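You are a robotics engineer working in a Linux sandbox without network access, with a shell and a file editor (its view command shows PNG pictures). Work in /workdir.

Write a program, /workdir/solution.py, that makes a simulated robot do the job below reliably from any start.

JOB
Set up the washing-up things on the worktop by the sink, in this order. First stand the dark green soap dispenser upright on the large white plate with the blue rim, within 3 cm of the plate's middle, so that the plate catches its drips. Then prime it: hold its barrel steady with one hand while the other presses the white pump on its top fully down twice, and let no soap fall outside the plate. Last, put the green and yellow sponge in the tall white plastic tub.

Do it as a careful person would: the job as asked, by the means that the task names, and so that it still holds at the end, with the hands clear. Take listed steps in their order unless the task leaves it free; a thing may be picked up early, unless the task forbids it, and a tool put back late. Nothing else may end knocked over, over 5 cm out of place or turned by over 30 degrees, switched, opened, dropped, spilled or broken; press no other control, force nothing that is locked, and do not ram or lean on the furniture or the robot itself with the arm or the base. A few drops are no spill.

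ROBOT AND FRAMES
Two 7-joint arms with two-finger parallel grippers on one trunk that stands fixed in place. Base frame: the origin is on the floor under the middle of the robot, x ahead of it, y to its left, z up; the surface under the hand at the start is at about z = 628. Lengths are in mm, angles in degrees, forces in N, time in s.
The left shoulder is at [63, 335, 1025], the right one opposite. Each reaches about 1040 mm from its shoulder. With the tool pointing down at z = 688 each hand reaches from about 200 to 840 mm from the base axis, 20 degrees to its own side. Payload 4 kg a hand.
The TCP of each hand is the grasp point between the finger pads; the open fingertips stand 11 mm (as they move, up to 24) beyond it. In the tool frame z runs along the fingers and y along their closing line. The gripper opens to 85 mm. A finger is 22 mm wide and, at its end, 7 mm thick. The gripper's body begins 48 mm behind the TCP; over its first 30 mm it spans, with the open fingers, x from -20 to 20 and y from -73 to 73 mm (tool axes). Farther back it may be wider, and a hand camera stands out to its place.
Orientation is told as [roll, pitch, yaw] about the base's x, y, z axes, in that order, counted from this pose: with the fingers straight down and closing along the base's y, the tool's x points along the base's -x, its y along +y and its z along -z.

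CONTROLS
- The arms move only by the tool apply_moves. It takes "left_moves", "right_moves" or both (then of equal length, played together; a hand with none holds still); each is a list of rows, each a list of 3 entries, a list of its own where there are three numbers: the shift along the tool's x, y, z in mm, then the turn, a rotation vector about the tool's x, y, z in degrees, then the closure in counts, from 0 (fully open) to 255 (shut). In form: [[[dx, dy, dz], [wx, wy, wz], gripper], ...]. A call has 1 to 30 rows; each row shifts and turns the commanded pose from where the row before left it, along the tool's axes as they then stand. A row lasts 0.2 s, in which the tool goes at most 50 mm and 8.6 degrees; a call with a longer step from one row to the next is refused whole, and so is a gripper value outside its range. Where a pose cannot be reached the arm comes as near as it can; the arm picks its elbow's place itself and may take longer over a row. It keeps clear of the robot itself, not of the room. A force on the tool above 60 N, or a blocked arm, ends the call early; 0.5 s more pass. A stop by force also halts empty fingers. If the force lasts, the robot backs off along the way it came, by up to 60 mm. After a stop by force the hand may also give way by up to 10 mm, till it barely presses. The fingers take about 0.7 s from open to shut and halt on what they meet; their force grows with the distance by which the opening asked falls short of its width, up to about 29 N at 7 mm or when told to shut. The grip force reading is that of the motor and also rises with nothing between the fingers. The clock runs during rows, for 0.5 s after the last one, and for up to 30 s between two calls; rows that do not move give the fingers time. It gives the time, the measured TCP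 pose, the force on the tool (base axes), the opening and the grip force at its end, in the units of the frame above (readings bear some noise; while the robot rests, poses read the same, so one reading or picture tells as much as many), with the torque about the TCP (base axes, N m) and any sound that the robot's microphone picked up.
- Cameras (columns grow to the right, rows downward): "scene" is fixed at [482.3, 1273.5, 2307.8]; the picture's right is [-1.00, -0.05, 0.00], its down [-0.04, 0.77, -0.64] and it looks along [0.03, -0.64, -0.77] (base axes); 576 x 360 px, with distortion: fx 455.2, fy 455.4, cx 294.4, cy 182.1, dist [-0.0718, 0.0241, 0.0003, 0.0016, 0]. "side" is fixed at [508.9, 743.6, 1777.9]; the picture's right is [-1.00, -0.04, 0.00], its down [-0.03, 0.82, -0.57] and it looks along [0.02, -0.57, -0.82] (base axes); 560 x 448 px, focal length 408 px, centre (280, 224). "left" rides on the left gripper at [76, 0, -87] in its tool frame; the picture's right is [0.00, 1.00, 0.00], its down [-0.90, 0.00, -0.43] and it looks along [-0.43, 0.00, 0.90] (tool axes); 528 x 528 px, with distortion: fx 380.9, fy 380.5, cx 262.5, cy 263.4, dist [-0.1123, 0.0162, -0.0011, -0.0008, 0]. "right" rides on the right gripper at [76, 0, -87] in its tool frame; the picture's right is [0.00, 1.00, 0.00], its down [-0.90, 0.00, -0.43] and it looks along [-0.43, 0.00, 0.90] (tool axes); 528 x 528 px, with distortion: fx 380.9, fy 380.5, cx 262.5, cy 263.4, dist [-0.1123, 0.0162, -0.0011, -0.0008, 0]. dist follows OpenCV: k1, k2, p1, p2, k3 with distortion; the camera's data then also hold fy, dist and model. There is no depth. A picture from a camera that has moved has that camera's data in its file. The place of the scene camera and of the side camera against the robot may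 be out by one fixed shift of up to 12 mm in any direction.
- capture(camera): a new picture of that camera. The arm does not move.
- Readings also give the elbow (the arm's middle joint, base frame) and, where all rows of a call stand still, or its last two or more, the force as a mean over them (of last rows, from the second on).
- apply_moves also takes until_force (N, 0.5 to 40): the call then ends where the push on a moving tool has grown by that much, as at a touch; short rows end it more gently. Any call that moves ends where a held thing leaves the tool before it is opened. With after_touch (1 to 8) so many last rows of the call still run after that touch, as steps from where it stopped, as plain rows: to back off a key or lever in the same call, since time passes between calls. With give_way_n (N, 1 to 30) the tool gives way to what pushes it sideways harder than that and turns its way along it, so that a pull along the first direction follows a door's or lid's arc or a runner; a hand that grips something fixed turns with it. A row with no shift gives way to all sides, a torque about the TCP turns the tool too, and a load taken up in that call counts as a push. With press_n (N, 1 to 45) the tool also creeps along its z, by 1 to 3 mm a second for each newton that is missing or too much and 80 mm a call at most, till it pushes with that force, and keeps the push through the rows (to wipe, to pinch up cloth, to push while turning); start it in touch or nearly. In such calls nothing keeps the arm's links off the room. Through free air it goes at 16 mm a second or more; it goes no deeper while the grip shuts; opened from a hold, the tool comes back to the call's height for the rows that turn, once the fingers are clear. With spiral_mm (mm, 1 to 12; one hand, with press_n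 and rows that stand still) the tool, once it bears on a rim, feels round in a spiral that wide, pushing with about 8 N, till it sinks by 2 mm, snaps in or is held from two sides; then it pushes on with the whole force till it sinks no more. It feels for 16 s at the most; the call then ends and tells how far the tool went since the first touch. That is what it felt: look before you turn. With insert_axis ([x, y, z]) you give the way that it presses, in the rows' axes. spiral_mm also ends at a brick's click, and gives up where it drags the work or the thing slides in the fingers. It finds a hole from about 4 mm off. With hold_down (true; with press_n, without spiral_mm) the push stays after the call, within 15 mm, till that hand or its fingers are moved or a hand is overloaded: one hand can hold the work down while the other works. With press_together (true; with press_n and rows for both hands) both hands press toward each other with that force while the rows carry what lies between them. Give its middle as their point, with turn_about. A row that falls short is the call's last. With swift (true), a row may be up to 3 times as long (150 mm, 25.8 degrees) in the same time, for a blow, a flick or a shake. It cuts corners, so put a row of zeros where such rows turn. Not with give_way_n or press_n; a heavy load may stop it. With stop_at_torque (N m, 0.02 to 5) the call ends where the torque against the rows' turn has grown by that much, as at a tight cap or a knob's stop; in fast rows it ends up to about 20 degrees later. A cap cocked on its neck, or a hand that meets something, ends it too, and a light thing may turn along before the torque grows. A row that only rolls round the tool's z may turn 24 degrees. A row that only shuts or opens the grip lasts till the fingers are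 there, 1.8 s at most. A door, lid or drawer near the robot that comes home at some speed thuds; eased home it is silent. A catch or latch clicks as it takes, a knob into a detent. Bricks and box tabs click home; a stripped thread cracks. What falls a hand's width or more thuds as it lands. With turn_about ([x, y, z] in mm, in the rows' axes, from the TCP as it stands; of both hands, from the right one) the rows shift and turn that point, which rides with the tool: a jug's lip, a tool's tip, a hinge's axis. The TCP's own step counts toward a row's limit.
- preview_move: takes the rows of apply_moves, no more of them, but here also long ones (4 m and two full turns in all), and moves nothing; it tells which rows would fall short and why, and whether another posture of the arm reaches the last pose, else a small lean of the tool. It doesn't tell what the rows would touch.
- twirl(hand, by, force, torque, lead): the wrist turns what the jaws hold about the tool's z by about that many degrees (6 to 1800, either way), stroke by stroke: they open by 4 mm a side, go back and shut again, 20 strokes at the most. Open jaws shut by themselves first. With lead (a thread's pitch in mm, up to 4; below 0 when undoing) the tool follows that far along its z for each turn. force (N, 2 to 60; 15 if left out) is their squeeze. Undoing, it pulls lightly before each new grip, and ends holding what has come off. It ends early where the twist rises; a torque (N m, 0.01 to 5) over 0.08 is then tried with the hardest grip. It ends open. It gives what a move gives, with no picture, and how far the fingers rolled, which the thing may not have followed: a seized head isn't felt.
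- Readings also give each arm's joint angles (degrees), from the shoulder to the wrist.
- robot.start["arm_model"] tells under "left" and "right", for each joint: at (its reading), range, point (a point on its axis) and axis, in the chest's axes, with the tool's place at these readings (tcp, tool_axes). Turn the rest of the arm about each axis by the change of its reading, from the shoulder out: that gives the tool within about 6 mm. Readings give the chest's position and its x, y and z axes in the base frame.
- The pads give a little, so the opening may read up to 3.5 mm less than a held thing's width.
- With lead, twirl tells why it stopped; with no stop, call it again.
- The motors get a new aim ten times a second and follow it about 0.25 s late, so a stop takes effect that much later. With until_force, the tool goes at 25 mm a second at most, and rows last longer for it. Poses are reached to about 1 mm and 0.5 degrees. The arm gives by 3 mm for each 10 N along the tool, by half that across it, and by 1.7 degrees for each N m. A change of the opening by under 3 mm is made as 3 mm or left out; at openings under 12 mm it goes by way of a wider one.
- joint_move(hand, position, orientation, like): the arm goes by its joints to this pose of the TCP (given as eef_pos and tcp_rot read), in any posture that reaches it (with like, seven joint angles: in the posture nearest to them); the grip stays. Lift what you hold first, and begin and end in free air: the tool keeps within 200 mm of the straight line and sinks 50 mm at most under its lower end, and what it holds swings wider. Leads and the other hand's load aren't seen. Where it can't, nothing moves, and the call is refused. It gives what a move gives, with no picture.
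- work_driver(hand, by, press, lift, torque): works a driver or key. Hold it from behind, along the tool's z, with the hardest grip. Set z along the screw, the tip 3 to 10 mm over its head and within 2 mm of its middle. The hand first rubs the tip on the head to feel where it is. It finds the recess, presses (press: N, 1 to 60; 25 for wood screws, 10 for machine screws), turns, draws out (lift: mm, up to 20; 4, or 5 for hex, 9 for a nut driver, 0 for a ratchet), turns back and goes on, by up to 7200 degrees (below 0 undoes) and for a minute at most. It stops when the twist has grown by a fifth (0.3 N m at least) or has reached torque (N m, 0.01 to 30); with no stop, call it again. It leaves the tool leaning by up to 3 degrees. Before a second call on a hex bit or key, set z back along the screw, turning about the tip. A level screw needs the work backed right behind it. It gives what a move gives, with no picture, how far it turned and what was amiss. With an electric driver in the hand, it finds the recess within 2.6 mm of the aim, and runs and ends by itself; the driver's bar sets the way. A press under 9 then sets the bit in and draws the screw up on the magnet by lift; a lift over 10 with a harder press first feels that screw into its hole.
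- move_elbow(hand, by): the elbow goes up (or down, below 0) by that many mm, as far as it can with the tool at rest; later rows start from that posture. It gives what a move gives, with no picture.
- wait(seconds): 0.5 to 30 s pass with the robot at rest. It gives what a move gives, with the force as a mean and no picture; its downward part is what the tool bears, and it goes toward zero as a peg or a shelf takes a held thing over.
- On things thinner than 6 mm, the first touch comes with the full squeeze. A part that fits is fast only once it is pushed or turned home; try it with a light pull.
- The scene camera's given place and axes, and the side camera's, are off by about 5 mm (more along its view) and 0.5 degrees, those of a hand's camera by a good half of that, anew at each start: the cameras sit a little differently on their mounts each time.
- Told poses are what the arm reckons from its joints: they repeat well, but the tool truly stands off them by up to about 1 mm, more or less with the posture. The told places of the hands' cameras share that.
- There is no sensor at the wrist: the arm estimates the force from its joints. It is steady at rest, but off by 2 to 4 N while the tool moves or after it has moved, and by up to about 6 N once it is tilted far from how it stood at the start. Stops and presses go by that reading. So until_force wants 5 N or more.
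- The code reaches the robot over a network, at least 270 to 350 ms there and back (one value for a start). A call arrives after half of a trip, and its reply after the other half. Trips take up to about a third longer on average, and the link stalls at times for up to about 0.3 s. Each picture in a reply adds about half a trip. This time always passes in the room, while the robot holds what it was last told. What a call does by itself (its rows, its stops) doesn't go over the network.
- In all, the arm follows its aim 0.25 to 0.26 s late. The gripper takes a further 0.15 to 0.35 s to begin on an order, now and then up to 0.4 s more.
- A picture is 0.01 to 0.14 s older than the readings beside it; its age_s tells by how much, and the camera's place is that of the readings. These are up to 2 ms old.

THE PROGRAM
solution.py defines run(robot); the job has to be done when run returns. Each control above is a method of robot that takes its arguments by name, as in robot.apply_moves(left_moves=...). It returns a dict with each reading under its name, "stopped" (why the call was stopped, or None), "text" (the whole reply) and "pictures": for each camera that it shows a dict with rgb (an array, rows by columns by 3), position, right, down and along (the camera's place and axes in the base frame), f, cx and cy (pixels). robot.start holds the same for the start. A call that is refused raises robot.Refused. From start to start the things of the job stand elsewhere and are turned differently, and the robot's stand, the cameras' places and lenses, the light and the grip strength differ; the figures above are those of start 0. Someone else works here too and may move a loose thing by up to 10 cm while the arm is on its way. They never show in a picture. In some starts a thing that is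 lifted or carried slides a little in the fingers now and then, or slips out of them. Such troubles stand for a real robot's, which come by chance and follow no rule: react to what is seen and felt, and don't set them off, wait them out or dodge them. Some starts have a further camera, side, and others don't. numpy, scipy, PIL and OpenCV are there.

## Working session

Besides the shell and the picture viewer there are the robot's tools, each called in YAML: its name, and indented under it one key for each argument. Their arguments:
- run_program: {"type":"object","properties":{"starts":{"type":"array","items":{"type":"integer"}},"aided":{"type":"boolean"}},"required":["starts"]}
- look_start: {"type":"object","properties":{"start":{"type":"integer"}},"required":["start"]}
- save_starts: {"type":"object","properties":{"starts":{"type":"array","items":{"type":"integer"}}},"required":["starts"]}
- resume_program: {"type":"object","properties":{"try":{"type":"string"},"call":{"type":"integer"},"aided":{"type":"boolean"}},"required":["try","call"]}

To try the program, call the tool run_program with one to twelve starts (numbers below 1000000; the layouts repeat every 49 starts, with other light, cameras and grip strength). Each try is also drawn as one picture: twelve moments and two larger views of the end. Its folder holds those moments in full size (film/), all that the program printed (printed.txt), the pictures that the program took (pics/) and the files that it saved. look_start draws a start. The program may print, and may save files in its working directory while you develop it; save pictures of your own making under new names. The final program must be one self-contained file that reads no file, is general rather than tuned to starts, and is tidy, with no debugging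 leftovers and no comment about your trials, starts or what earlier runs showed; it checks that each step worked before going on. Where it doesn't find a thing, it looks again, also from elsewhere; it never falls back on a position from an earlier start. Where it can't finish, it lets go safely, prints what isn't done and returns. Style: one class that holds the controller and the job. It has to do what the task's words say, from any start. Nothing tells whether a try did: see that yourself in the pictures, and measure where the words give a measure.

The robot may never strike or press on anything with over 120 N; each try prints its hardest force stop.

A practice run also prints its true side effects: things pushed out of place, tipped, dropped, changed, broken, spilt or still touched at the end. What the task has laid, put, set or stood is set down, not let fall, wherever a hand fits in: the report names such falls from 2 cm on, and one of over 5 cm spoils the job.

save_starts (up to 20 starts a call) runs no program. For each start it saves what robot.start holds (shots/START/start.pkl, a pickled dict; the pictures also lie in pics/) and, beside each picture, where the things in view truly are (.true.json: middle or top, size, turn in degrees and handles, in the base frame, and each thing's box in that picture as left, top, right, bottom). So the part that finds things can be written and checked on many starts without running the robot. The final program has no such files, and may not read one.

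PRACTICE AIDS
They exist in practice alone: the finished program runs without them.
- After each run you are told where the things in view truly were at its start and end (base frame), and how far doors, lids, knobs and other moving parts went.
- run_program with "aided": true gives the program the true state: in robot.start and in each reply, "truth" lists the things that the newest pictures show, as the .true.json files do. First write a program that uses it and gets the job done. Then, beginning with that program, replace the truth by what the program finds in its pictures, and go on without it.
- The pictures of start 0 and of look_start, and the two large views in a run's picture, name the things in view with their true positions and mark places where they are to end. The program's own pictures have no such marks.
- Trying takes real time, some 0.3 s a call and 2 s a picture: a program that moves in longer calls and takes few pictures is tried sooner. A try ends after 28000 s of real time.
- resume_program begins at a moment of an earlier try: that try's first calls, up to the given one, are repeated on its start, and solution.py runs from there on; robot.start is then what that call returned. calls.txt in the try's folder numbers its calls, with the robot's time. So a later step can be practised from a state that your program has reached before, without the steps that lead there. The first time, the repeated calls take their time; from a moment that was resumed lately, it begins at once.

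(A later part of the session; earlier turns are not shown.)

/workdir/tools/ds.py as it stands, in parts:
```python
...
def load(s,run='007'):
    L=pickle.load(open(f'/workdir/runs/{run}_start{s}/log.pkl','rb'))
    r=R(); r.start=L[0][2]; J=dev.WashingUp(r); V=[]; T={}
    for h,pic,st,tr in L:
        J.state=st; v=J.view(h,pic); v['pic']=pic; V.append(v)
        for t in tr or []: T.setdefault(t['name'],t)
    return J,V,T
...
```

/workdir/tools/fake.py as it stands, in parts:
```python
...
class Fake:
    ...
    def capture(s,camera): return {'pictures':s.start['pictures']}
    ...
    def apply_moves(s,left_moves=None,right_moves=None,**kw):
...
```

run_program:
  starts: [26,17,41,8,75,30]
  aided: true

```text
start 26: the program ran to its end; ended at 671 s after 305 calls; force stops 0; side effects: none; picture: runs/042_start26/film.png
truly, at the start (base frame, mm): dish soap dispenser middle [771.0, -149.0, 875.0], turned -114.0 degrees; dinner plate middle [528.0, 401.0, 824.0], turned -80.0 degrees; soap pump middle [762.0, -145.0, 965.0], slid to -0.0 (shut 0.0, open 14.0); sponge middle [291.0, 323.0, 826.0]; white tub middle [675.0, 150.0, 875.0], turned 178.0 degrees; sink tap spout middle [692.0, -512.0, 1154.0], turned to 0.0 degrees (shut 0.0, open 60.0); muddy lime middle [382.0, 110.0, 829.0], turned -90.0 degrees; muddy lime middle [332.0, 50.0, 828.0], turned -90.0 degrees; dish brush middle [350.0, 560.0, 830.0], turned -85.0 degrees
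truly, at the end (base frame, mm): dish soap dispenser middle [535.0, 392.0, 879.0], turned -177.0 degrees; dinner plate middle [536.0, 397.0, 824.0], turned -89.0 degrees; soap pump middle [535.0, 402.0, 969.0], slid to -0.0 (shut 0.0, open 14.0); sponge middle [674.0, 151.0, 861.0]; white tub middle [675.0, 150.0, 875.0], turned 178.0 degrees; dish brush middle [350.0, 560.0, 830.0], turned -85.0 degrees; opened fish sauce bottle cap middle [720.0, 660.0, 1004.0], turned -90.0 degrees; sink tap spout middle [692.0, -512.0, 1154.0], turned to 0.0 degrees (shut 0.0, open 60.0); bag of lemons middle [744.0, -248.0, 1236.0], turned -90.0 degrees; muddy lime middle [382.0, 110.0, 829.0], turned -90.0 degrees; opened fish sauce bottle middle [720.0, 660.0, 910.0], turned -90.0 degrees
truly, parts that move: soap pump slides from 0 (shut) to 14 (open) mm: -0 at the start, -0 to 14 on the way, -0 at the end; sink tap spout turns from 0 (shut) to 60 (open) degrees: 0 at the start, 0 to 0 on the way, 0 at the end; sink tap lever turns from 0 (shut) to 40 (open) degrees: -0 at the start, -0 to -0 on the way, -0 at the end; top window-side drawer slides from 0 (shut) to 360 (open) mm: -0 at the start, -0 to -0 on the way, -0 at the end
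Setback: the right hand did not get through (SIMULATED DROP).
Setback: the right hand did not get through (SIMULATED DROP).
Setback: the dispenser is no longer where it was.
Setback: the right hand did not get through (SIMULATED DROP).
Setback: the dispenser has fallen over.
Setback: the dispenser is no longer where it was.
Stroke 1: the pump went down by 14.3 mm, to its stop.
Stroke 2: the pump went down by 14.6 mm, to its stop.
Setback: the sponge is no longer where it was.
Done: the primed dispenser stands 3 mm from the plate's middle, and the sponge is in the tub.

start 17: the program ran to its end; ended at 361 s after 167 calls; force stops 0; side effects: soap tipped; picture: runs/042_start17/film.png
truly, at the start (base frame, mm): dish soap dispenser middle [758.0, -238.0, 875.0], turned 34.0 degrees; dinner plate middle [713.0, 300.0, 824.0], turned -159.0 degrees; soap pump middle [763.0, -246.0, 965.0], slid to -0.0 (shut 0.0, open 14.0); sponge middle [307.0, 193.0, 826.0]; white tub middle [755.0, 66.0, 875.0], turned -90.0 degrees; muddy lime middle [420.0, 146.0, 829.0], turned -90.0 degrees; muddy lime middle [370.0, 86.0, 828.0], turned -90.0 degrees; tall glass middle [650.0, 55.0, 868.0], turned -90.0 degrees; sink tap spout middle [692.0, -612.0, 1154.0], turned to 0.0 degrees (shut 0.0, open 60.0); bag of chayote middle [745.0, -170.0, 1234.0], turned -90.0 degrees; dish brush middle [350.0, 460.0, 830.0], turned -85.0 degrees
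truly, at the end (base frame, mm): dish soap dispenser middle [483.0, 158.0, 847.0], turned 13.0 degrees; dinner plate middle [714.0, 302.0, 824.0], turned -159.0 degrees; soap pump middle [487.0, 67.0, 841.0], slid to -0.0 (shut 0.0, open 14.0); sponge middle [307.0, 193.0, 826.0]; white tub middle [755.0, 66.0, 875.0], turned -90.0 degrees; dish brush middle [350.0, 460.0, 830.0], turned -85.0 degrees; muddy lime middle [420.0, 146.0, 829.0], turned -90.0 degrees; muddy lime middle [370.0, 86.0, 828.0], turned -90.0 degrees; bag of lemons middle [744.0, -348.0, 1236.0], turned -90.0 degrees; bag of chayote middle [745.0, -170.0, 1234.0], turned -90.0 degrees
truly, parts that move: soap pump slides from 0 (shut) to 14 (open) mm: -0 at the start, -0 to -0 on the way, -0 at the end; sink tap spout turns from 0 (shut) to 60 (open) degrees: 0 at the start, 0 to 0 on the way, 0 at the end; sink tap lever turns from 0 (shut) to 40 (open) degrees: -0 at the start, -0 to -0 on the way, -0 at the end; top window-side drawer slides from 0 (shut) to 360 (open) mm: -0 at the start, -0 to -0 on the way, -0 at the end
Setback: the right hand did not get through (SIMULATED DROP).
Setback: the dispenser is no longer where it was.
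Setback: the right hand did not get through (SIMULATED DROP).
Setback: the dispenser has fallen over.
Setback: no way to stand the dispenser up.
Setback: no way to stand the dispenser up.
Setback: no way to stand the dispenser up.
Setback: no way to stand the dispenser up.
Setback: no way to stand the dispenser up.
Setback: no way to stand the dispenser up.
Setback: no way to stand the dispenser up.
Setback: no way to stand the dispenser up.
Setback: no way to stand the dispenser up.
Setback: no way to stand the dispenser up.
Not finished: the dispenser is not on the plate; the dispenser is not primed; the sponge is not in the tub.

start 41: the program ran to its end; ended at 494 s after 223 calls; force stops 0; side effects: none; picture: runs/042_start41/film.png
truly, at the start (base frame, mm): dish soap dispenser middle [765.0, -231.0, 875.0], turned 141.0 degrees; dinner plate middle [569.0, 369.0, 824.0], turned 150.0 degrees; sponge middle [306.0, 232.0, 826.0]; white tub middle [755.0, 47.0, 875.0], turned -90.0 degrees; muddy lime middle [420.0, 127.0, 829.0], turned -90.0 degrees; muddy lime middle [370.0, 67.0, 828.0], turned -90.0 degrees; tall glass middle [650.0, 36.0, 868.0], turned -90.0 degrees; sink tap spout middle [692.0, -612.0, 1154.0], turned to 0.0 degrees (shut 0.0, open 60.0); bag of chayote middle [745.0, -170.0, 1234.0], turned -90.0 degrees; dish brush middle [350.0, 460.0, 830.0], turned -85.0 degrees
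truly, at the end (base frame, mm): dish soap dispenser middle [569.0, 367.0, 879.0], turned 151.0 degrees; dinner plate middle [569.0, 369.0, 824.0], turned 150.0 degrees; soap pump middle [573.0, 375.0, 969.0], slid to -0.0 (shut 0.0, open 14.0); sponge middle [756.0, 46.0, 861.0]; white tub middle [755.0, 47.0, 875.0], turned -90.0 degrees; opened fish sauce bottle cap middle [720.0, 560.0, 1004.0], turned -90.0 degrees; dish brush middle [350.0, 460.0, 830.0], turned -85.0 degrees; opened fish sauce bottle middle [720.0, 560.0, 910.0], turned -90.0 degrees; muddy lime middle [420.0, 127.0, 829.0], turned -90.0 degrees; bag of lemons middle [744.0, -348.0, 1236.0], turned -90.0 degrees; mung bean jar lid middle [710.0, 680.0, 915.0], turned -90.0 degrees; bag of chayote middle [745.0, -170.0, 1234.0], turned -90.0 degrees
truly, parts that move: sink tap spout turns from 0 (shut) to 60 (open) degrees: 0 at the start, 0 to 0 on the way, 0 at the end; soap pump slides from 0 (shut) to 14 (open) mm: -0 at the start, -0 to 14 on the way, -0 at the end; sink tap lever turns from 0 (shut) to 40 (open) degrees: -0 at the start, -0 to -0 on the way, -0 at the end; top window-side drawer slides from 0 (shut) to 360 (open) mm: -0 at the start, -0 to -0 on the way, -0 at the end; tomato ketchup bottle flip lid turns from 0 (shut) to 150 (open) degrees: -0 at the start, -0 to -0 on the way, -0 at the end
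Setback: the right hand did not get through (SIMULATED DROP).
Setback: the right hand did not get through (SIMULATED DROP).
Setback: the right hand did not get through (SIMULATED DROP).
Stroke 1: the pump went down by 14.3 mm, to its stop.
Stroke 2: the pump went down by 14.4 mm, to its stop.
Done: the primed dispenser stands 1 mm from the plate's middle, and the sponge is in the tub.

start 8: the program ran to its end; ended at 982 s after 393 calls; force stops 0; side effects: used rice bowl tipped; used rice bowl was pushed out of place; picture: runs/042_start8/film.png
truly, at the start (base frame, mm): dish soap dispenser middle [767.0, -201.0, 875.0], turned 83.0 degrees; dinner plate middle [529.0, 426.0, 824.0], turned -74.0 degrees; soap pump middle [776.0, -202.0, 965.0], slid to -0.0 (shut 0.0, open 14.0); sponge middle [534.0, 125.0, 826.0]; white tub middle [760.0, 151.0, 875.0], turned 90.0 degrees; sink tap spout middle [692.0, -562.0, 1154.0], turned to 0.0 degrees (shut 0.0, open 60.0); muddy lime middle [420.0, 120.0, 829.0], turned -90.0 degrees; muddy lime middle [370.0, 60.0, 828.0], turned -90.0 degrees
truly, at the end (base frame, mm): dish soap dispenser middle [488.0, -222.0, 689.0], turned -102.0 degrees; dinner plate middle [529.0, 426.0, 824.0], turned -74.0 degrees; soap pump middle [479.0, -220.0, 779.0], slid to -0.0 (shut 0.0, open 14.0); sponge middle [534.0, 125.0, 826.0]; white tub middle [760.0, 151.0, 875.0], turned 90.0 degrees; dish brush middle [350.0, 510.0, 830.0], turned -85.0 degrees; muddy lime middle [420.0, 120.0, 829.0], turned -90.0 degrees; muddy lime middle [370.0, 60.0, 828.0], turned -90.0 degrees; bag of lemons middle [744.0, -298.0, 1236.0], turned -90.0 degrees; sink tap spout middle [692.0, -562.0, 1154.0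], turned to 0.0 degrees (shut 0.0, open 60.0)
truly, parts that move: soap pump slides from 0 (shut) to 14 (open) mm: -0 at the start, -0 to -0 on the way, -0 at the end; sink tap spout turns from 0 (shut) to 60 (open) degrees: 0 at the start, 0 to 0 on the way, 0 at the end; sink tap lever turns from 0 (shut) to 40 (open) degrees: -0 at the start, -0 to -0 on the way, -0 at the end; top window-side drawer slides from 0 (shut) to 360 (open) mm: -0 at the start, -0 to -0 on the way, -0 at the end; left window handle turns from 0 (shut) to 90 (open) degrees: 0 at the start, 0 to 0 on the way, 0 at the end
Setback: the right hand did not get through (SIMULATED DROP).
Setback: the dispenser has fallen over.
Setback: the right hand did not get through (it fell short).
Setback while clearing the hands: the right hand did not get through (it fell short).
Setback while clearing the hands: joint_move was refused: it found no way there; nothing moved.
Setback: the dispenser was not found.
Setback: the dispenser was not found.
Setback: the dispenser was not found.
Setback: the dispenser was not found.
Setback: the dispenser was not found.
Setback: the dispenser was not found.
Setback: the dispenser was not found.
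Setback: the dispenser was not found.
Setback: the dispenser was not found.
Setback: the dispenser was not found.
Setback: the dispenser was not found.
Not finished: the dispenser is not on the plate; the dispenser is not primed; the sponge is not in the tub.

start 75: the program ran to its end; ended at 681 s after 320 calls; force stops 0; side effects: none; picture: runs/042_start75/film.png
truly, at the start (base frame, mm): dish soap dispenser middle [771.0, -149.0, 875.0], turned -114.0 degrees; dinner plate middle [528.0, 401.0, 824.0], turned -80.0 degrees; soap pump middle [762.0, -145.0, 965.0], slid to -0.0 (shut 0.0, open 14.0); sponge middle [291.0, 323.0, 826.0]; white tub middle [675.0, 150.0, 875.0], turned 178.0 degrees; sink tap spout middle [692.0, -512.0, 1154.0], turned to 0.0 degrees (shut 0.0, open 60.0); muddy lime middle [382.0, 110.0, 829.0], turned -90.0 degrees; muddy lime middle [332.0, 50.0, 828.0], turned -90.0 degrees
truly, at the end (base frame, mm): dish soap dispenser middle [525.0, 400.0, 879.0], turned -165.0 degrees; dinner plate middle [528.0, 401.0, 824.0], turned -80.0 degrees; soap pump middle [523.0, 409.0, 969.0], slid to -0.0 (shut 0.0, open 14.0); sponge middle [390.0, 424.0, 843.0]; white tub middle [675.0, 150.0, 875.0], turned 178.0 degrees; dish brush middle [350.0, 560.0, 830.0], turned -85.0 degrees; muddy lime middle [382.0, 110.0, 829.0], turned -90.0 degrees; sink tap spout middle [692.0, -512.0, 1154.0], turned to 0.0 degrees (shut 0.0, open 60.0); muddy lime middle [332.0, 50.0, 828.0], turned -90.0 degrees; bag of lemons middle [744.0, -248.0, 1236.0], turned -90.0 degrees
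truly, parts that move: soap pump slides from 0 (shut) to 14 (open) mm: -0 at the start, -0 to 14 on the way, -0 at the end; sink tap spout turns from 0 (shut) to 60 (open) degrees: 0 at the start, 0 to 0 on the way, 0 at the end; sink tap lever turns from 0 (shut) to 40 (open) degrees: -0 at the start, -0 to -0 on the way, -0 at the end; top window-side drawer slides from 0 (shut) to 360 (open) mm: -0 at the start, -0 to -0 on the way, -0 at the end
Setback: the right hand did not get through (SIMULATED DROP).
Setback: the right hand did not get through (SIMULATED DROP).
Setback: the right hand did not get through (SIMULATED DROP).
Stroke 1: the pump went down by 14.9 mm, to its stop.
Stroke 2: the pump went down by 14.9 mm, to its stop.
Setback: no way to stand the sponge up.
Setback: no way to stand the sponge up.
Setback: no way to stand the sponge up.
Setback: no way to stand the sponge up.
Setback: no way to stand the sponge up.
Setback: no way to stand the sponge up.
Setback: no way to stand the sponge up.
Setback: no way to stand the sponge up.
Setback: no way to stand the sponge up.
Setback: no way to stand the sponge up.
Setback: no way to stand the sponge up.
Not finished: the sponge is not in the tub.

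start 30: the program ran to its end; ended at 822 s after 325 calls; force stops 0; side effects: none; picture: runs/042_start30/film.png
truly, at the start (base frame, mm): dish soap dispenser middle [759.0, -196.0, 875.0], turned 40.0 degrees; dinner plate middle [564.0, 333.0, 824.0], turned -1.0 degrees; soap pump middle [765.0, -203.0, 965.0], slid to -0.0 (shut 0.0, open 14.0); sponge middle [331.0, 212.0, 826.0]; white tub middle [755.0, 26.0, 875.0], turned -90.0 degrees; bag of chayote middle [745.0, -170.0, 1234.0], turned -90.0 degrees; bag of lemons middle [744.0, -348.0, 1236.0], turned -90.0 degrees; muddy lime middle [420.0, 106.0, 829.0], turned -90.0 degrees; muddy lime middle [370.0, 46.0, 828.0], turned -90.0 degrees; tall glass middle [650.0, 15.0, 868.0], turned -90.0 degrees
truly, at the end (base frame, mm): dish soap dispenser middle [565.0, 281.0, 887.0], turned 146.0 degrees; dinner plate middle [561.0, 334.0, 824.0], turned 2.0 degrees; soap pump middle [569.0, 316.0, 970.0], slid to -0.0 (shut 0.0, open 14.0); sponge middle [331.0, 212.0, 826.0]; white tub middle [755.0, 26.0, 875.0], turned -90.0 degrees; dish brush middle [350.0, 460.0, 830.0], turned -85.0 degrees; muddy lime middle [420.0, 106.0, 829.0], turned -90.0 degrees; bag of lemons middle [744.0, -348.0, 1236.0], turned -90.0 degrees; muddy lime middle [370.0, 46.0, 828.0], turned -90.0 degrees; bag of chayote middle [745.0, -170.0, 1234.0], turned -90.0 degrees
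truly, parts that move: soap pump slides from 0 (shut) to 14 (open) mm: -0 at the start, -0 to 0.9 on the way, -0 at the end; sink tap spout turns from 0 (shut) to 60 (open) degrees: 0 at the start, 0 to 0 on the way, 0 at the end; sink tap lever turns from 0 (shut) to 40 (open) degrees: -0 at the start, -0 to -0 on the way, -0 at the end; top window-side drawer slides from 0 (shut) to 360 (open) mm: -0 at the start, -0 to -0 on the way, -0 at the end
Setback: the right hand did not get through (SIMULATED DROP).
Setback: the right hand did not get through (SIMULATED DROP).
Setback: the dispenser is no longer where it was.
Setback: the right hand did not get through (SIMULATED DROP).
Setback: the dispenser is no longer where it was.
Setback: the dispenser is no longer where it was.
Setback: the dispenser is no longer where it was.
Setback: the dispenser is no longer where it was.
Setback: the dispenser was not found.
Setback: the dispenser was not found.
Setback: the dispenser was not found.
Setback: the dispenser is no longer where it was.
Setback: the dispenser is no longer where it was.
Setback: the dispenser is no longer where it was.
Not finished: the dispenser is not on the plate; the dispenser is not primed; the sponge is not in the tub.
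```

```bash
cd /workdir; for s in 26 17 8; do echo == $s; f=$(find runs/042_start$s -name trace.txt); awk '/RECOVER.*SIMULATED/{print prev; c=13} c>0{print; c--} {prev=$0}' $f | grep -vE " l \[|^look|RECOVER|find plate|on plate" | sed -E 's/ q \[[^]]*\]//; s/stopped in row/STOP/' | cut -c1-150; done
```

```text
== 26
78.5 carry/slide/call r [486.3  91.4 934.9  45.8  70.3] F [0.6, -0.5, 0.0] g 28.0 21.6 STOP 5 (right hand): the held thing left the tool; the commande
80.2 let_go/set_gap/call r [486.   91.5 934.8  45.7  70.4] F [1.8, -1.6, 1.4] g 85.2 0.1  
  TRUE 11 [454.  82. 873.] -112.0
  dropped [0.78] [-24.  12.] [460.1  82.7 810. ] -162
83.4 leave_dropped/slide/call r [477.4 100.6 910.3  45.8  70.1] F [1.0, -2.8, 1.5] g 85.2 0.1  
86.8 leave_dropped/slide/call r [407.9  28.8 910.   45.5  50.5] F [0.1, 0.3, 2.2] g 85.2 0.1  
  TRUE 12 [447.  80. 871.] -106.0
  dropped [0.7] [63.  9.] [446.1  80.1 810. ] -162
89.9 let_go/set_gap/call r [407.9  28.9 910.   45.5  50.5] F [0.0, 0.3, 2.2] g 85.2 0.1  
132.1 carry/slide/call r [465.3 115.3 899.9 101.5  69.7] F [0.1, -3.5, -1.2] g 71.5 25.2 STOP 4 (right hand): the held thing left the tool; the comman
136.0 carry/slide/call r [465.1 195.3 899.9 101.4  69.8] F [1.1, -2.2, 1.5] g 71.5 25.7  
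137.6 set_down/slide/call r [464.9 195.  899.9 101.4  69.7] F [0.7, -2.0, -1.7] g 71.5 26.2 STOP 4 (right hand): the force on the tool changed by as m
139.2 set_down/slide/call r [465.2 195.4 900.  101.4  69.6] F [1.6, -2.3, -2.4] g 71.5 25.9 STOP 3 (right hand): the force on the tool changed by as m
141.8 let_go/set_gap/call r [465.5 195.6 900.4 101.4  69.9] F [0.8, -0.9, -0.7] g 84.8 0.0  
144.1 back_off/slide/call r [472.5 156.  969.5 101.4  69.6] F [0.4, -2.2, 0.0] g 84.8 0.1  
151.5 go_to/travel/call r [ 416.8  -84.9 1062.9   62.1   35.5] F [1.0, -1.2, -1.2] g 84.8 0.0  
155.9 go_to/travel/call r [ 329.7 -335.1 1130.1    0.    44.9] F [1.8, 0.7, 1.6] g 84.8 0.1  
  TRUE 18 [467. 187. 871.] -116.0
234.5 carry/slide/call r [496.4 300.6 943.3  30.3  69.6] F [-0.2, -1.8, 1.1] g 27.2 14.8 STOP 5 (right hand): the held thing left the tool; the comman
236.5 let_go/set_gap/call r [495.9 299.4 943.5  30.4  69.7] F [0.8, -1.4, 2.3] g 85.2 0.1  
  TRUE 27 [475. 282. 897.] -119.0
  dropped [0.35, 0.15] [-45   0] [457.1 276.6 810. ] 177
240.5 leave_dropped/slide/call r [495.7 299.7 924.1  30.4  69.6] F [0.6, -1.3, 1.0] g 85.2 0.0 STOP 8 (right hand): the force on the tool changed by a
243.0 leave_dropped/slide/call r [444.5 270.5 917.8  30.5  69.7] F [1.0, -1.5, 1.1] g 85.2 0.0  
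245.4 leave_dropped/slide/call r [392.9 239.  909.8  30.4  69.7] F [1.6, -0.7, 0.5] g 85.2 0.0  
  TRUE 28 [441. 261. 879.] -139.0
  dropped [0.53] [ 24. -19.] [423.5 234.4 810. ] 177
248.2 leave_dropped/slide/call r [403.  221.8 909.7  30.3  69.7] F [0.5, 1.0, 0.4] g 85.2 0.0  
250.4 leave_dropped/slide/call r [358.5 196.9 910.2  30.4  69.7] F [1.0, -2.7, -0.6] g 85.2 0.0  
== 17
77.9 carry/slide/call r [556.2 -39.  933.6  34.   70.2] F [-1.7, -0.1, 1.8] g 30.0 30.9 STOP 5 (right hand): the held thing left the tool; the command
79.5 let_go/set_gap/call r [556.3 -39.1 933.4  34.   70.3] F [-1.4, 0.2, 2.8] g 84.6 0.1  
  TRUE 12 [552. -62. 871.] 53.0
  dropped [0.74] [-16. -16.] [551.6 -61.5 810. ] -38
83.0 leave_dropped/slide/call r [565.2 -52.7 909.8  34.   70. ] F [-1.2, 1.9, 3.2] g 84.6 0.2  
86.3 leave_dropped/slide/call r [ 488.9 -103.6  910.    34.    50.6] F [-1.4, 0.5, 1.1] g 84.6 0.1  
  TRUE 13 [552. -62. 871.] 53.0
  dropped [0.73] [77. -1.] [553.4 -61.7 810. ] -38
89.4 let_go/set_gap/call r [ 489.2 -103.4  910.    34.    50.6] F [-1.3, 0.5, 1.2] g 84.6 0.0  
208.6 carry/slide/call r [657.5 243.3 931.9  32.   70.5] F [0.2, 0.7, 2.3] g 29.6 20.1 STOP 5 (right hand): the held thing left the tool; the commande
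210.8 let_go/set_gap/call r [657.3 243.1 931.8  32.   70.6] F [0.1, 0.5, 2.1] g 85.0 0.1  
  TRUE 23 [626. 223. 878.] 85.0
  dropped [0.28, 0.13] [-45   0] [619.1 219.3 810. ] 102
214.1 leave_dropped/slide/call r [657.1 243.5 931.3  32.   70.5] F [-2.6, -0.6, 2.9] g 85.0 0.1 STOP 4 (right hand): the force on the tool changed by 
216.5 leave_dropped/slide/call r [605.8 211.5 920.8  32.1  70.6] F [-2.5, 1.4, 2.4] g 85.0 0.1  
219.0 leave_dropped/slide/call r [556.2 180.2 909.1  32.   70.6] F [1.0, 0.8, 2.0] g 85.0 0.1  
  TRUE 24 [591. 201. 880.] 84.0
  dropped [0.71] [-17. -52.] [569.1 127.1 810. ] 102
223.4 leave_dropped/slide/call r [583.1 135.4 910.6  32.1  70.8] F [-1.8, 1.5, 2.6] g 85.0 0.1  
226.7 leave_dropped/slide/call r [506.1  88.2 908.6  32.1  70.7] F [-2.0, 1.4, 3.0] g 85.0 0.1  
== 8
75.3 carry/slide/call r [534.2 -16.7 943.1  17.4  70.8] F [-4.7, 0.6, 2.6] g 0.0 18.7 STOP 5 (right hand): the held thing left the tool; the commanded
77.8 let_go/set_gap/call r [535.1 -17.1 942.   17.4  70.7] F [-0.6, 2.4, -0.4] g 84.7 0.0  
  TRUE 12 [553. -63. 879.] 101.0
  dropped [0.4, 0.37] [  6. -47.] [555. -60. 810.] 12
80.7 leave_dropped/slide/call r [536.5 -21.6 940.9  17.5  70.5] F [-0.1, 0.2, 3.2] g 84.7 0.4 STOP 4 (right hand): the force on the tool changed by as
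83.8 leave_dropped/slide/call r [482.3 -81.  907.6  17.4  50.9] F [-0.2, 1.6, 2.0] g 84.7 0.1  
84.8 leave_dropped/slide/call r [483.8 -83.  909.9  17.3  51. ] F [-0.6, 1.2, 1.0] g 84.7 0.0  
  TRUE 13 [425. -52. 847.] -11.0
  dropped [0.53] [ -6. -34.] [ 488.1 -117.2  814. ] 12
88.3 leave_dropped/slide/call r [ 493.7 -115.6  910.4   17.3   50.6] F [-0.5, 2.7, 3.0] g 84.7 0.1  
91.3 leave_dropped/slide/call r [ 417.2 -139.1  910.1   17.5   36.1] F [0.7, 1.8, -0.3] g 84.7 0.1  
```

```bash
cd /workdir; for s in 75 30; do echo == $s; f=$(find runs/042_start$s -name trace.txt); awk '/RECOVER.*SIMULATED/{print prev; c=13} c>0{print; c--} {prev=$0}' $f | grep -vE " l \[|^look|RECOVER|find plate|on plate" | sed -E 's/ q \[[^]]*\]//; s/stopped in row/STOP/' | cut -c1-150; done; grep -n "find sponge" $(find runs/042_start75 -name trace.txt) | head -8 | cut -c1-150
```

```text
== 75
74.9 carry/slide/call r [480.2 104.2 934.5  39.9  70.1] F [-1.6, -2.2, 0.5] g 26.5 28.6  
76.7 let_go/set_gap/call r [480.7 103.9 932.8  39.9  70.2] F [-0.4, 0.1, -1.4] g 85.3 0.1  
  TRUE 11 [453.  88. 871.] -141.0
  dropped [0.8] [-31.   4.] [454.3  87.1 810. ] -169
79.8 leave_dropped/slide/call r [477.8 106.6 914.4  40.   70. ] F [-1.1, -1.1, 1.6] g 85.3 0.0 STOP 6 (right hand): the force on the tool changed by a
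83.4 leave_dropped/slide/call r [397.3  38.7 910.4  40.1  50.4] F [-0.5, 0.5, 1.8] g 85.3 0.1  
  TRUE 12 [453.  88. 871.] -141.0
  dropped [0.66] [ 71. -26.] [468.1  64.4 810. ] -169
86.2 let_go/set_gap/call r [397.4  38.4 910.3  40.1  50.4] F [0.0, 0.4, 2.2] g 85.3 0.0  
127.2 carry/slide/call r [470.6 133.7 900.3  98.5  69.5] F [-1.0, -0.4, 2.0] g 70.8 39.7 STOP 5 (right hand): the held thing left the tool; the comman
131.2 carry/slide/call r [470.4 214.2 899.7  98.5  69.7] F [-1.3, -1.6, 1.6] g 70.8 39.3  
132.5 set_down/slide/call r [470.8 213.9 899.8  98.5  69.7] F [-1.1, 0.9, 1.7] g 70.8 39.1 STOP 3 (right hand): the force on the tool changed by as mu
133.9 set_down/slide/call r [470.8 214.  899.5  98.4  69.4] F [-0.7, 1.3, 1.3] g 70.8 39.6 STOP 3 (right hand): the force on the tool changed by as mu
136.2 let_go/set_gap/call r [470.6 214.2 899.9  98.3  69.5] F [-0.8, 1.5, 1.7] g 85.3 0.1  
138.6 back_off/slide/call r [476.  173.7 970.1  98.3  69.5] F [-0.6, 1.3, 0.8] g 84.8 0.1  
145.8 go_to/travel/call r [ 419.4  -73.3 1067.6   61.8   37.3] F [-0.9, 2.4, 0.6] g 85.3 0.1  
150.2 go_to/travel/call r [ 330.  -335.1 1130.5   -0.1   45. ] F [0.9, 1.0, 1.1] g 84.8 0.0  
  TRUE 18 [471. 198. 871.] -161.0
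188.8 carry/slide/call r [487.3 230.2 929.5  29.2  71.9] F [-0.9, 0.3, 9.2] g 26.9 39.4 STOP 4 (right hand): the held thing left the tool; the command
191.2 let_go/set_gap/call r [486.5 230.6 928.9  29.6  71.8] F [-1.7, 0.1, 1.2] g 85.3 0.1  
  TRUE 23 [478. 226. 871.] -142.0
  dropped [0.58] [-11.  -1.] [477.5 224.6 810. ] 121
193.8 leave_dropped/slide/call r [485.1 226.7 897.5  29.6  71. ] F [-0.8, 0.6, 3.5] g 85.3 0.1  
197.9 leave_dropped/slide/call r [486.1 230.  910.4  29.1  71.7] F [-1.1, 1.3, -0.1] g 85.3 0.0  
200.9 leave_dropped/slide/call r [413.4 186.9 909.6  29.5  71.9] F [1.2, 1.6, 0.9] g 85.3 0.2  
  TRUE 24 [478. 226. 871.] -142.0
  dropped [0.76] [79.  2.] [481.  227.1 810. ] 121
== 30
78.9 carry/slide/call r [581.2 -76.6 922.8  50.8  70.4] F [4.4, -0.2, 0.8] g 42.6 15.7 STOP 5 (right hand): the held thing left the tool; the commande
81.2 let_go/set_gap/call r [581.3 -76.1 925.   51.   70.6] F [4.8, 1.2, -2.3] g 84.7 0.0  
  TRUE 12 [579. -80. 871.] 60.0
  dropped [0.66] [-5.  0.] [577.9 -80.2 810. ] -42
83.6 leave_dropped/slide/call r [581.  -77.7 904.7  51.   70.2] F [4.9, 0.3, -0.6] g 84.7 0.1  
87.5 leave_dropped/slide/call r [580.9 -76.  908.9  50.8  70.6] F [4.9, -0.1, -2.9] g 84.7 0.0  
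90.5 leave_dropped/slide/call r [ 530.7 -138.   911.2   50.7   70.6] F [2.8, 0.1, -2.1] g 84.7 0.1  
  TRUE 13 [579. -80. 871.] 60.0
  dropped [0.62] [78. -0.] [580.  -77.7 810. ] -42
150.2 carry/slide/call r [533.6 118.5 936.8  11.8  69.8] F [-0.2, -0.3, -2.2] g 41.0 0.9 STOP 4 (right hand): the held thing left the tool; the comman
152.0 let_go/set_gap/call r [533.5 118.  937.1  12.   69.8] F [-0.1, 1.1, -3.3] g 85.1 0.1  
  TRUE 19 [518.  80. 873.] 83.0
  dropped [0.83] [-23. -28.] [517.  86. 810.] 102
155.7 leave_dropped/slide/call r [539.6  90.7 910.1  11.8  70.1] F [1.0, 1.9, -2.7] g 85.1 0.0  
159.1 leave_dropped/slide/call r [443.1  71.2 910.9  11.9  69.8] F [2.0, 1.9, -4.7] g 85.1 0.1  
  TRUE 20 [515.  76. 871.] 77.0
  dropped [0.62] [12. 48.] [445.4 120.5 810. ] 102
163.2 leave_dropped/slide/call r [432.6 117.3 908.7  11.8  69.3] F [0.6, 0.6, -2.7] g 85.1 0.1  
165.7 leave_dropped/slide/call r [371.9 105.3 910.5  12.   70. ] F [1.2, 1.4, -2.3] g 85.1 0.1  
283.4 carry/slide/call r [554.5 259.7 949.4  15.7  61. ] F [0.9, -2.5, 10.4] g 29.3 22.5  
286.3 let_go/set_gap/call r [555.3 260.2 951.5  15.9  61.3] F [-0.9, 0.5, -3.9] g 85.1 0.1  
  TRUE 31 [562. 272. 887.] 138.0
  dropped [0.51] [-36.  23.] [514.9 272.3 818. ] -89
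290.3 leave_dropped/slide/call r [543.2 282.9 893.5  16.5  60. ] F [0.6, -1.0, 0.2] g 85.1 0.3  
294.6 leave_dropped/slide/call r [548.7 281.8 909.5  16.   61.3] F [0.4, 0.3, -3.0] g 85.1 0.0  
298.2 leave_dropped/slide/call r [443.  252.6 911.   15.9  61.3] F [0.8, 1.4, -3.3] g 85.1 0.1  
  TRUE 32 [562. 283. 886.] 136.0
  dropped [0.37, 0.26] [75.  0.] [515.1 273.1 818. ] -89
21:  find sponge True [293.3 323.2 826. ] [0.81, 0.49, 0.49] (86, array([0., 0., 1.]))
262:  find sponge True [290.9 324.  826. ] [0.93, 0.54, 0.54] (87, array([0., 0., 1.]))
266:  find sponge True [291.6 323.7 826. ] [0.94, 0.55, 0.66] (87, array([0., 0., 1.]))
290:  find sponge True [370.5 277.8 856.5] [0.49, 0.68, 0.82] (0, array([1., 0., 0.]))
294:  find sponge True [370.6 277.1 856.5] [0.6, 0.57, 0.85] (0, array([1., 0., 0.]))
323:  find sponge False [673.6 150.7 865. ] [0.54, 0.5, 0.49] (2, array([ 1., -0., -0.]))
327:  find sponge False [673.6 150.7 865. ] [0.49, 0.51, 0.49] (2, array([ 1., -0., -0.]))
331:  find sponge True [387.4 425.3 826. ] [0.62, 0.5, 0.46] (74, array([0., 0., 1.]))
```

```bash
cd /workdir; sed -n 292,345p $(find runs/042_start75 -name trace.txt) | sed -E 's/ q \[[^]]*\]//; s/stopped in row/STOP/' | cut -c1-170
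```

```text
look 45 left
  TRUE 45 [525. 400. 879.] -165.0
  find sponge True [370.6 277.1 856.5] [0.6, 0.57, 0.85] (0, array([1., 0., 0.]))
426.1 grip_from_above/set_gap/call l [370.5 277.9 978.2  -1.6   0.2] F [0.3, -0.1, -0.9] g 52.5 0.0  
428.5 grip_from_above/slide/call l [370.5 276.7 908.5  -2.1  -0.3] F [0.7, -0.7, 0.3] g 52.5 0.0  
430.0 take_hold/set_gap/call l [370.4 276.7 908.6  -2.1  -0.2] F [0.6, -0.7, 1.1] g 20.8 5.2  
431.6 grip_from_above/slide/call l [370.9 276.8 933.1  -2.1  -0.2] F [1.8, -0.3, -1.0] g 20.8 5.6  
look 46 left
  TRUE 46 [525. 400. 879.] -165.0
  slip [-1.1  3.8  0.1] 0.84 hang 102.5 True
436.7 carry/slide/call l [ 492.4  197.8 1034.3   -1.2    6.9] F [-0.4, 0.8, -1.9] g 20.8 5.7  
439.9 carry/slide/call l [ 651.2  151.4 1061.7   -2.1   15.3] F [0.7, 0.8, 0.3] g 20.8 5.6  
look 47 left
  TRUE 47 [525. 400. 879.] -165.0
  slip [ 0.7  3.6 -1.5] 0.81 hang 106.4 True
look 48 left
  TRUE 48 [525. 400. 879.] -165.0
  find tub True [674.7 149.7 810. ] [0.84, 0.84] 
443.8 put_sponge_in_tub/slide/call l [663.2 151.4 994.7  -2.1   6.5] F [1.5, -0.4, -1.7] g 20.8 5.6  
446.6 put_sponge_in_tub/slide/call l [668.4 150.7 955.8  -2.1   2.8] F [0.9, 0.1, 0.3] g 20.8 5.2  
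449.2 put_sponge_in_tub/slide/call l [674.  150.3 920.6  -2.1  -0.1] F [2.0, 0.6, -0.1] g 20.8 5.7  
450.5 let_go/set_gap/call l [674.  150.3 920.9  -2.1   0. ] F [2.1, 0.4, -0.2] g 34.9 0.0  
454.3 put_sponge_in_tub/slide/call l [ 651.6  151.6 1060.3   -2.1   14.4] F [1.8, 0.1, -1.8] g 34.9 0.0  
456.3 put_sponge_in_tub/set_gap/call l [ 651.7  151.3 1060.8   -2.1   14.4] F [2.1, -0.2, -1.2] g 84.8 0.1  
459.6 go_to/travel/call l [ 517.5  197.6 1099.3  -16.6   39.8] F [3.4, 0.6, -1.9] g 84.8 0.1  
look 49 left
  TRUE 49 [525. 400. 879.] -165.0
  find tub True [674.7 150.3 810. ] [0.84, 0.84] 
461.9 go_to/travel/call l [ 570.7  181.7 1070.3  -16.8   29.9] F [1.0, 2.3, -0.2] g 84.8 0.1  
look 50 left
  TRUE 50 [525. 400. 879.] -165.0
  find sponge False [673.6 150.7 865. ] [0.54, 0.5, 0.49] (2, array([ 1., -0., -0.]))
464.9 go_to/travel/call l [ 391.5  192.5 1123.   -23.2   25.3] F [1.8, 0.4, -1.3] g 84.8 0.1  
look 51 left
  TRUE 51 [525. 400. 879.] -165.0
  find sponge False [673.6 150.7 865. ] [0.49, 0.51, 0.49] (2, array([ 1., -0., -0.]))
468.4 go_to/travel/call l [ 385.3  388.3 1123.3    9.    25. ] F [2.4, 0.3, -1.2] g 84.8 0.1  heard: thud
look 52 left
  TRUE 52 [525. 400. 879.] -165.0
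  find sponge True [387.4 425.3 826. ] [0.62, 0.5, 0.46] (74, array([0., 0., 1.]))
RECOVER no way to stand the sponge up stow_sponge/stand_sponge/stand_up/cheapest
470.8 let_go/set_gap/call l [ 385.3  388.2 1123.2    8.9   25. ] F [2.4, 0.5, -1.2] g 84.8 0.0  
471.8 let_go/set_gap/call r [ 329.9 -335.  1129.9    0.1   45. ] F [-0.5, 0.6, 0.4] g 85.3 0.1  
473.8 go_to/travel/call l [ 329.9  335.2 1129.8    0.1   44.9] F [2.3, 1.6, -0.3] g 84.8 0.0  
476.5 go_to/travel/call l [ 518.6  197.  1098.5  -16.5   40. ] F [0.5, 0.9, -1.8] g 84.8 0.1  
look 53 left
  TRUE 53 [525. 400. 879.] -165.0
  find tub True [674.3 150.  810. ] [0.94, 0.94] 
480.7 go_to/travel/call l [ 409.6  421.4 1029.3  -20.2   21.4] F [1.7, -0.3, 0.5] g 84.8 0.1  
484.4 go_to/travel/call l [ 294.   478.4 1031.6  -29.8   30. ] F [3.2, -0.2, -1.2] g 84.8 0.0  
look 54 left
  TRUE 54 [525. 400. 879.] -165.0
  find sponge True [389.7 423.7 826. ] [0.73, 0.63, 0.66] (79, array([0., 0., 1.]))
RECOVER no way to stand the sponge up stow_sponge/stand_sponge/stand_up/cheapest
```

View /workdir/runs/042_start75/film.png

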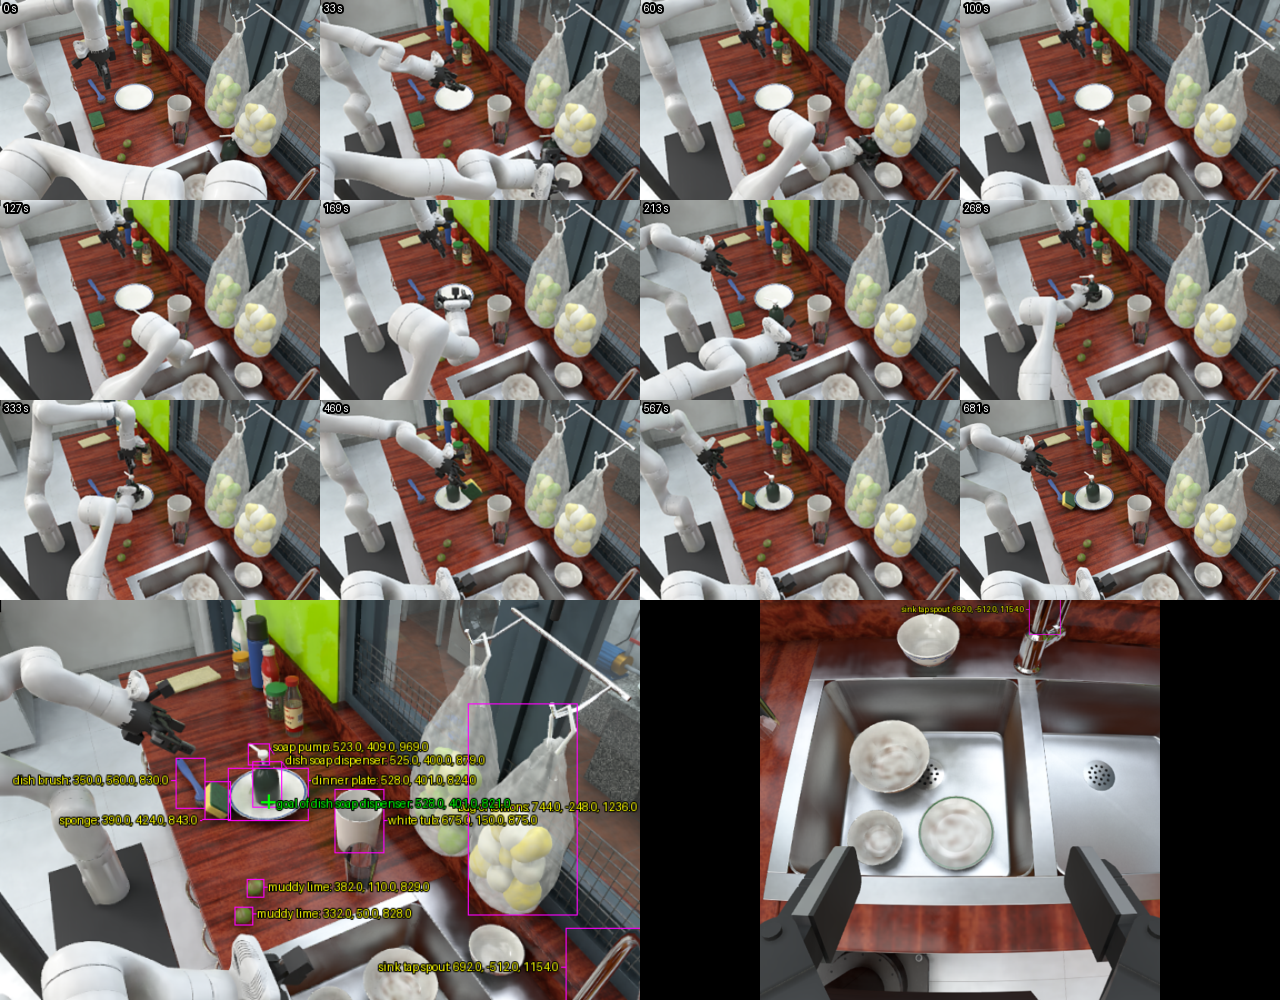

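```bash
cd /workdir; python - <<'EOF'
import pickle,glob,cv2,numpy as np
d=glob.glob('/workdir/runs/042_start75/**/look47.pkl',recursive=True)[0].rsplit('/',1)[0]
T=[]
for n in (46,48,49,50,51,52):
    h,p,*_=pickle.load(open(f'{d}/look{n}.pkl','rb')); im=cv2.resize(p['rgb'][...,::-1].copy(),(420,420)); cv2.putText(im,str(n),(5,25),0,.9,(0,255,255),2); T.append(im)
cv2.imwrite('/workdir/out/a.png',np.vstack([np.hstack(T[:3]),np.hstack(T[3:])]))
EOF
ls runs/042_start75/film
```

```text
00_0s.png
01_33s.png
02_60s.png
03_100s.png
04_127s.png
05_169s.png
06_213s.png
07_268s.png
08_333s.png
09_460s.png
10_567s.png
11_681s.png
```

View /workdir/out/a.png

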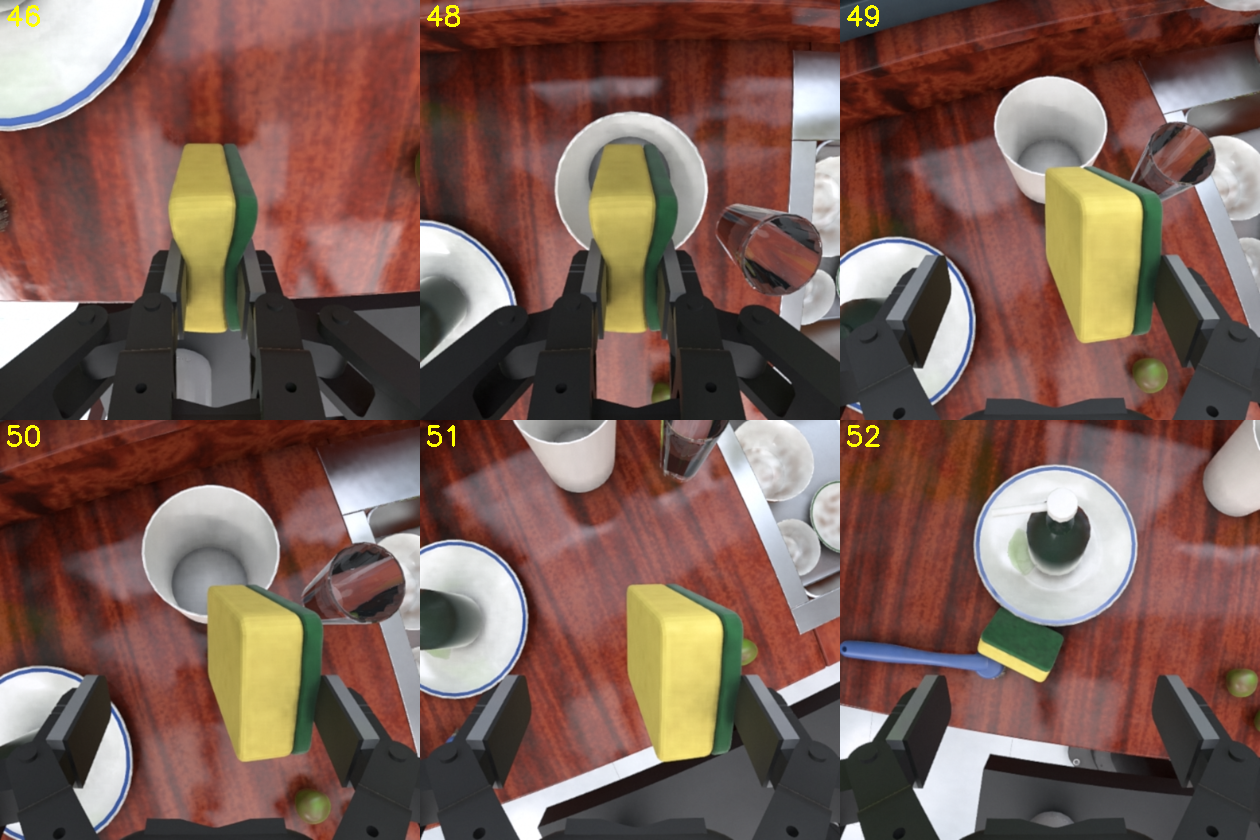

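```bash
cd /workdir; grep -nE " 4(4[3-9]|5[0-9])\.[0-9] s" runs/042_start75/calls.txt; cat > solution.py <<'EOF'
import numpy as np, cv2
def run(robot):
    T=[]
    def show(tag, r):
        p=robot.capture(camera="left"); im=cv2.resize(p["pictures"]["left"]["rgb"][...,::-1].copy(),(400,400)); cv2.putText(im,tag,(5,25),0,.8,(0,255,255),2); T.append(im)
        print(tag, r["time"], r["left_eef_pos"], r["left_finger_gap"], r["left_grip_force"], r["left_wrist_force"], r.get("stopped"), [t["centre"] for t in p.get("truth",[]) if t["name"]=="sponge"])
    def mv(tag, d, g, n=1):
        r=robot.apply_moves(left_moves=[[list(np.array(d)/n),[0,0,0],g]]*n); show(tag,r)
    show("start", robot.start)
    mv("up30",(0,0,-30),150,4)
    mv("down30",(0,0,30),150,6)
    mv("up30",(0,0,-30),150,4)
    cv2.imwrite("cling.png",np.hstack(T))
EOF
```

```text
214:214 443.8 s apply_moves
215:215 446.6 s apply_moves
216:216 449.2 s apply_moves
217:217 450.5 s apply_moves
218:218 454.3 s apply_moves
219:219 456.3 s apply_moves
220:220 459.6 s joint_move
221:221 459.9 s capture
```

resume_program:
  try: "042_start75"
  call: 217
  aided: true

```text
start 75: the program ran to its end; ended at 457 s after 7 calls; force stops 0; side effects: none; picture: runs/043_start75/film.png
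truly, at the start (base frame, mm): dish soap dispenser middle [771.0, -149.0, 875.0], turned -114.0 degrees; dinner plate middle [528.0, 401.0, 824.0], turned -80.0 degrees; soap pump middle [762.0, -145.0, 965.0], slid to -0.0 (shut 0.0, open 14.0); sponge middle [291.0, 323.0, 826.0]; white tub middle [675.0, 150.0, 875.0], turned 178.0 degrees; sink tap spout middle [692.0, -512.0, 1154.0], turned to 0.0 degrees (shut 0.0, open 60.0); muddy lime middle [382.0, 110.0, 829.0], turned -90.0 degrees; muddy lime middle [332.0, 50.0, 828.0], turned -90.0 degrees
truly, at the end (base frame, mm): dish soap dispenser middle [525.0, 400.0, 879.0], turned -165.0 degrees; dinner plate middle [528.0, 401.0, 824.0], turned -80.0 degrees; soap pump middle [523.0, 409.0, 969.0], slid to -0.0 (shut 0.0, open 14.0); sponge middle [675.0, 150.0, 861.0]; white tub middle [675.0, 150.0, 875.0], turned 178.0 degrees; tall glass middle [612.0, 19.0, 868.0], turned -90.0 degrees; bag of chayote middle [745.0, -70.0, 1234.0], turned -90.0 degrees; muddy lime middle [382.0, 110.0, 829.0], turned -90.0 degrees; muddy lime middle [332.0, 50.0, 828.0], turned -90.0 degrees; sink tap spout middle [692.0, -512.0, 1154.0], turned to 0.0 degrees (shut 0.0, open 60.0); bag of lemons middle [744.0, -248.0, 1236.0], turned -90.0 degrees; top window-side drawer middle [435.0, 312.0, 608.0], slid to -0.0 (shut 0.0, open 360.0)
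truly, parts that move: soap pump slides from 0 (shut) to 14 (open) mm: -0 at the start, -0 to 14 on the way, -0 at the end; sink tap spout turns from 0 (shut) to 60 (open) degrees: 0 at the start, 0 to 0 on the way, 0 at the end; sink tap lever turns from 0 (shut) to 40 (open) degrees: -0 at the start, -0 to -0 on the way, -0 at the end; top window-side drawer slides from 0 (shut) to 360 (open) mm: -0 at the start, -0 to -0 on the way, -0 at the end
start 450.5 [673.8, 150.3, 920.6] 34.9 0.1 [2.1, 0.4, -0.2] None [[675.0, 150.0, 861.0]]
up30 452.6 [674.1, 150.4, 951.3] 34.9 0.1 [1.5, 0.3, -2.0] None [[675.0, 150.0, 861.0]]
down30 454.9 [673.9, 150.3, 920.2] 34.9 0.1 [1.3, 0.0, 0.0] None [[675.0, 150.0, 861.0]]
up30 456.9 [673.6, 150.6, 951.2] 34.9 0.0 [2.6, 0.3, -1.4] None [[675.0, 150.0, 861.0]]
```

```bash
cd /workdir; cat > solution.py <<'EOF'
def run(robot):
    p=robot.capture(camera="left")
    print(p["time"], p["left_eef_pos"], p["left_finger_gap"], [t["centre"] for t in p.get("truth",[]) if t["name"]=="sponge"])
EOF
```

```text
(no output)
```

resume_program:
  try: "042_start75"
  call: 219
  aided: true

```text
start 75: the program crashed; ended at 457 s after 1 calls; force stops 0; side effects: sponge is still touched; picture: runs/044_start75/film.png
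truly, at the start (base frame, mm): dish soap dispenser middle [771.0, -149.0, 875.0], turned -114.0 degrees; dinner plate middle [528.0, 401.0, 824.0], turned -80.0 degrees; soap pump middle [762.0, -145.0, 965.0], slid to -0.0 (shut 0.0, open 14.0); sponge middle [291.0, 323.0, 826.0]; white tub middle [675.0, 150.0, 875.0], turned 178.0 degrees; sink tap spout middle [692.0, -512.0, 1154.0], turned to 0.0 degrees (shut 0.0, open 60.0); muddy lime middle [382.0, 110.0, 829.0], turned -90.0 degrees; muddy lime middle [332.0, 50.0, 828.0], turned -90.0 degrees
truly, at the end (base frame, mm): dish soap dispenser middle [525.0, 400.0, 879.0], turned -165.0 degrees; dinner plate middle [528.0, 401.0, 824.0], turned -80.0 degrees; soap pump middle [523.0, 409.0, 969.0], slid to -0.0 (shut 0.0, open 14.0); sponge middle [662.0, 130.0, 1010.0]; white tub middle [675.0, 150.0, 875.0], turned 178.0 degrees; tall glass middle [612.0, 19.0, 868.0], turned -90.0 degrees; bag of chayote middle [745.0, -70.0, 1234.0], turned -90.0 degrees; muddy lime middle [382.0, 110.0, 829.0], turned -90.0 degrees; sink tap spout middle [692.0, -512.0, 1154.0], turned to 0.0 degrees (shut 0.0, open 60.0); muddy lime middle [332.0, 50.0, 828.0], turned -90.0 degrees; bag of lemons middle [744.0, -248.0, 1236.0], turned -90.0 degrees
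truly, parts that move: soap pump slides from 0 (shut) to 14 (open) mm: -0 at the start, -0 to -0 on the way, -0 at the end; sink tap spout turns from 0 (shut) to 60 (open) degrees: 0 at the start, 0 to 0 on the way, 0 at the end; top window-side drawer slides from 0 (shut) to 360 (open) mm: -0 at the start, -0 to -0 on the way, -0 at the end
Traceback (most recent call last):
  File "solution.py", line 3, in run
    print(p["time"], p["left_eef_pos"], p["left_finger_gap"], [t["centre"] for t in p.get("truth",[]) if t["name"]=="sponge"])
          ~^^^^^^^^
KeyError: 'time'
```

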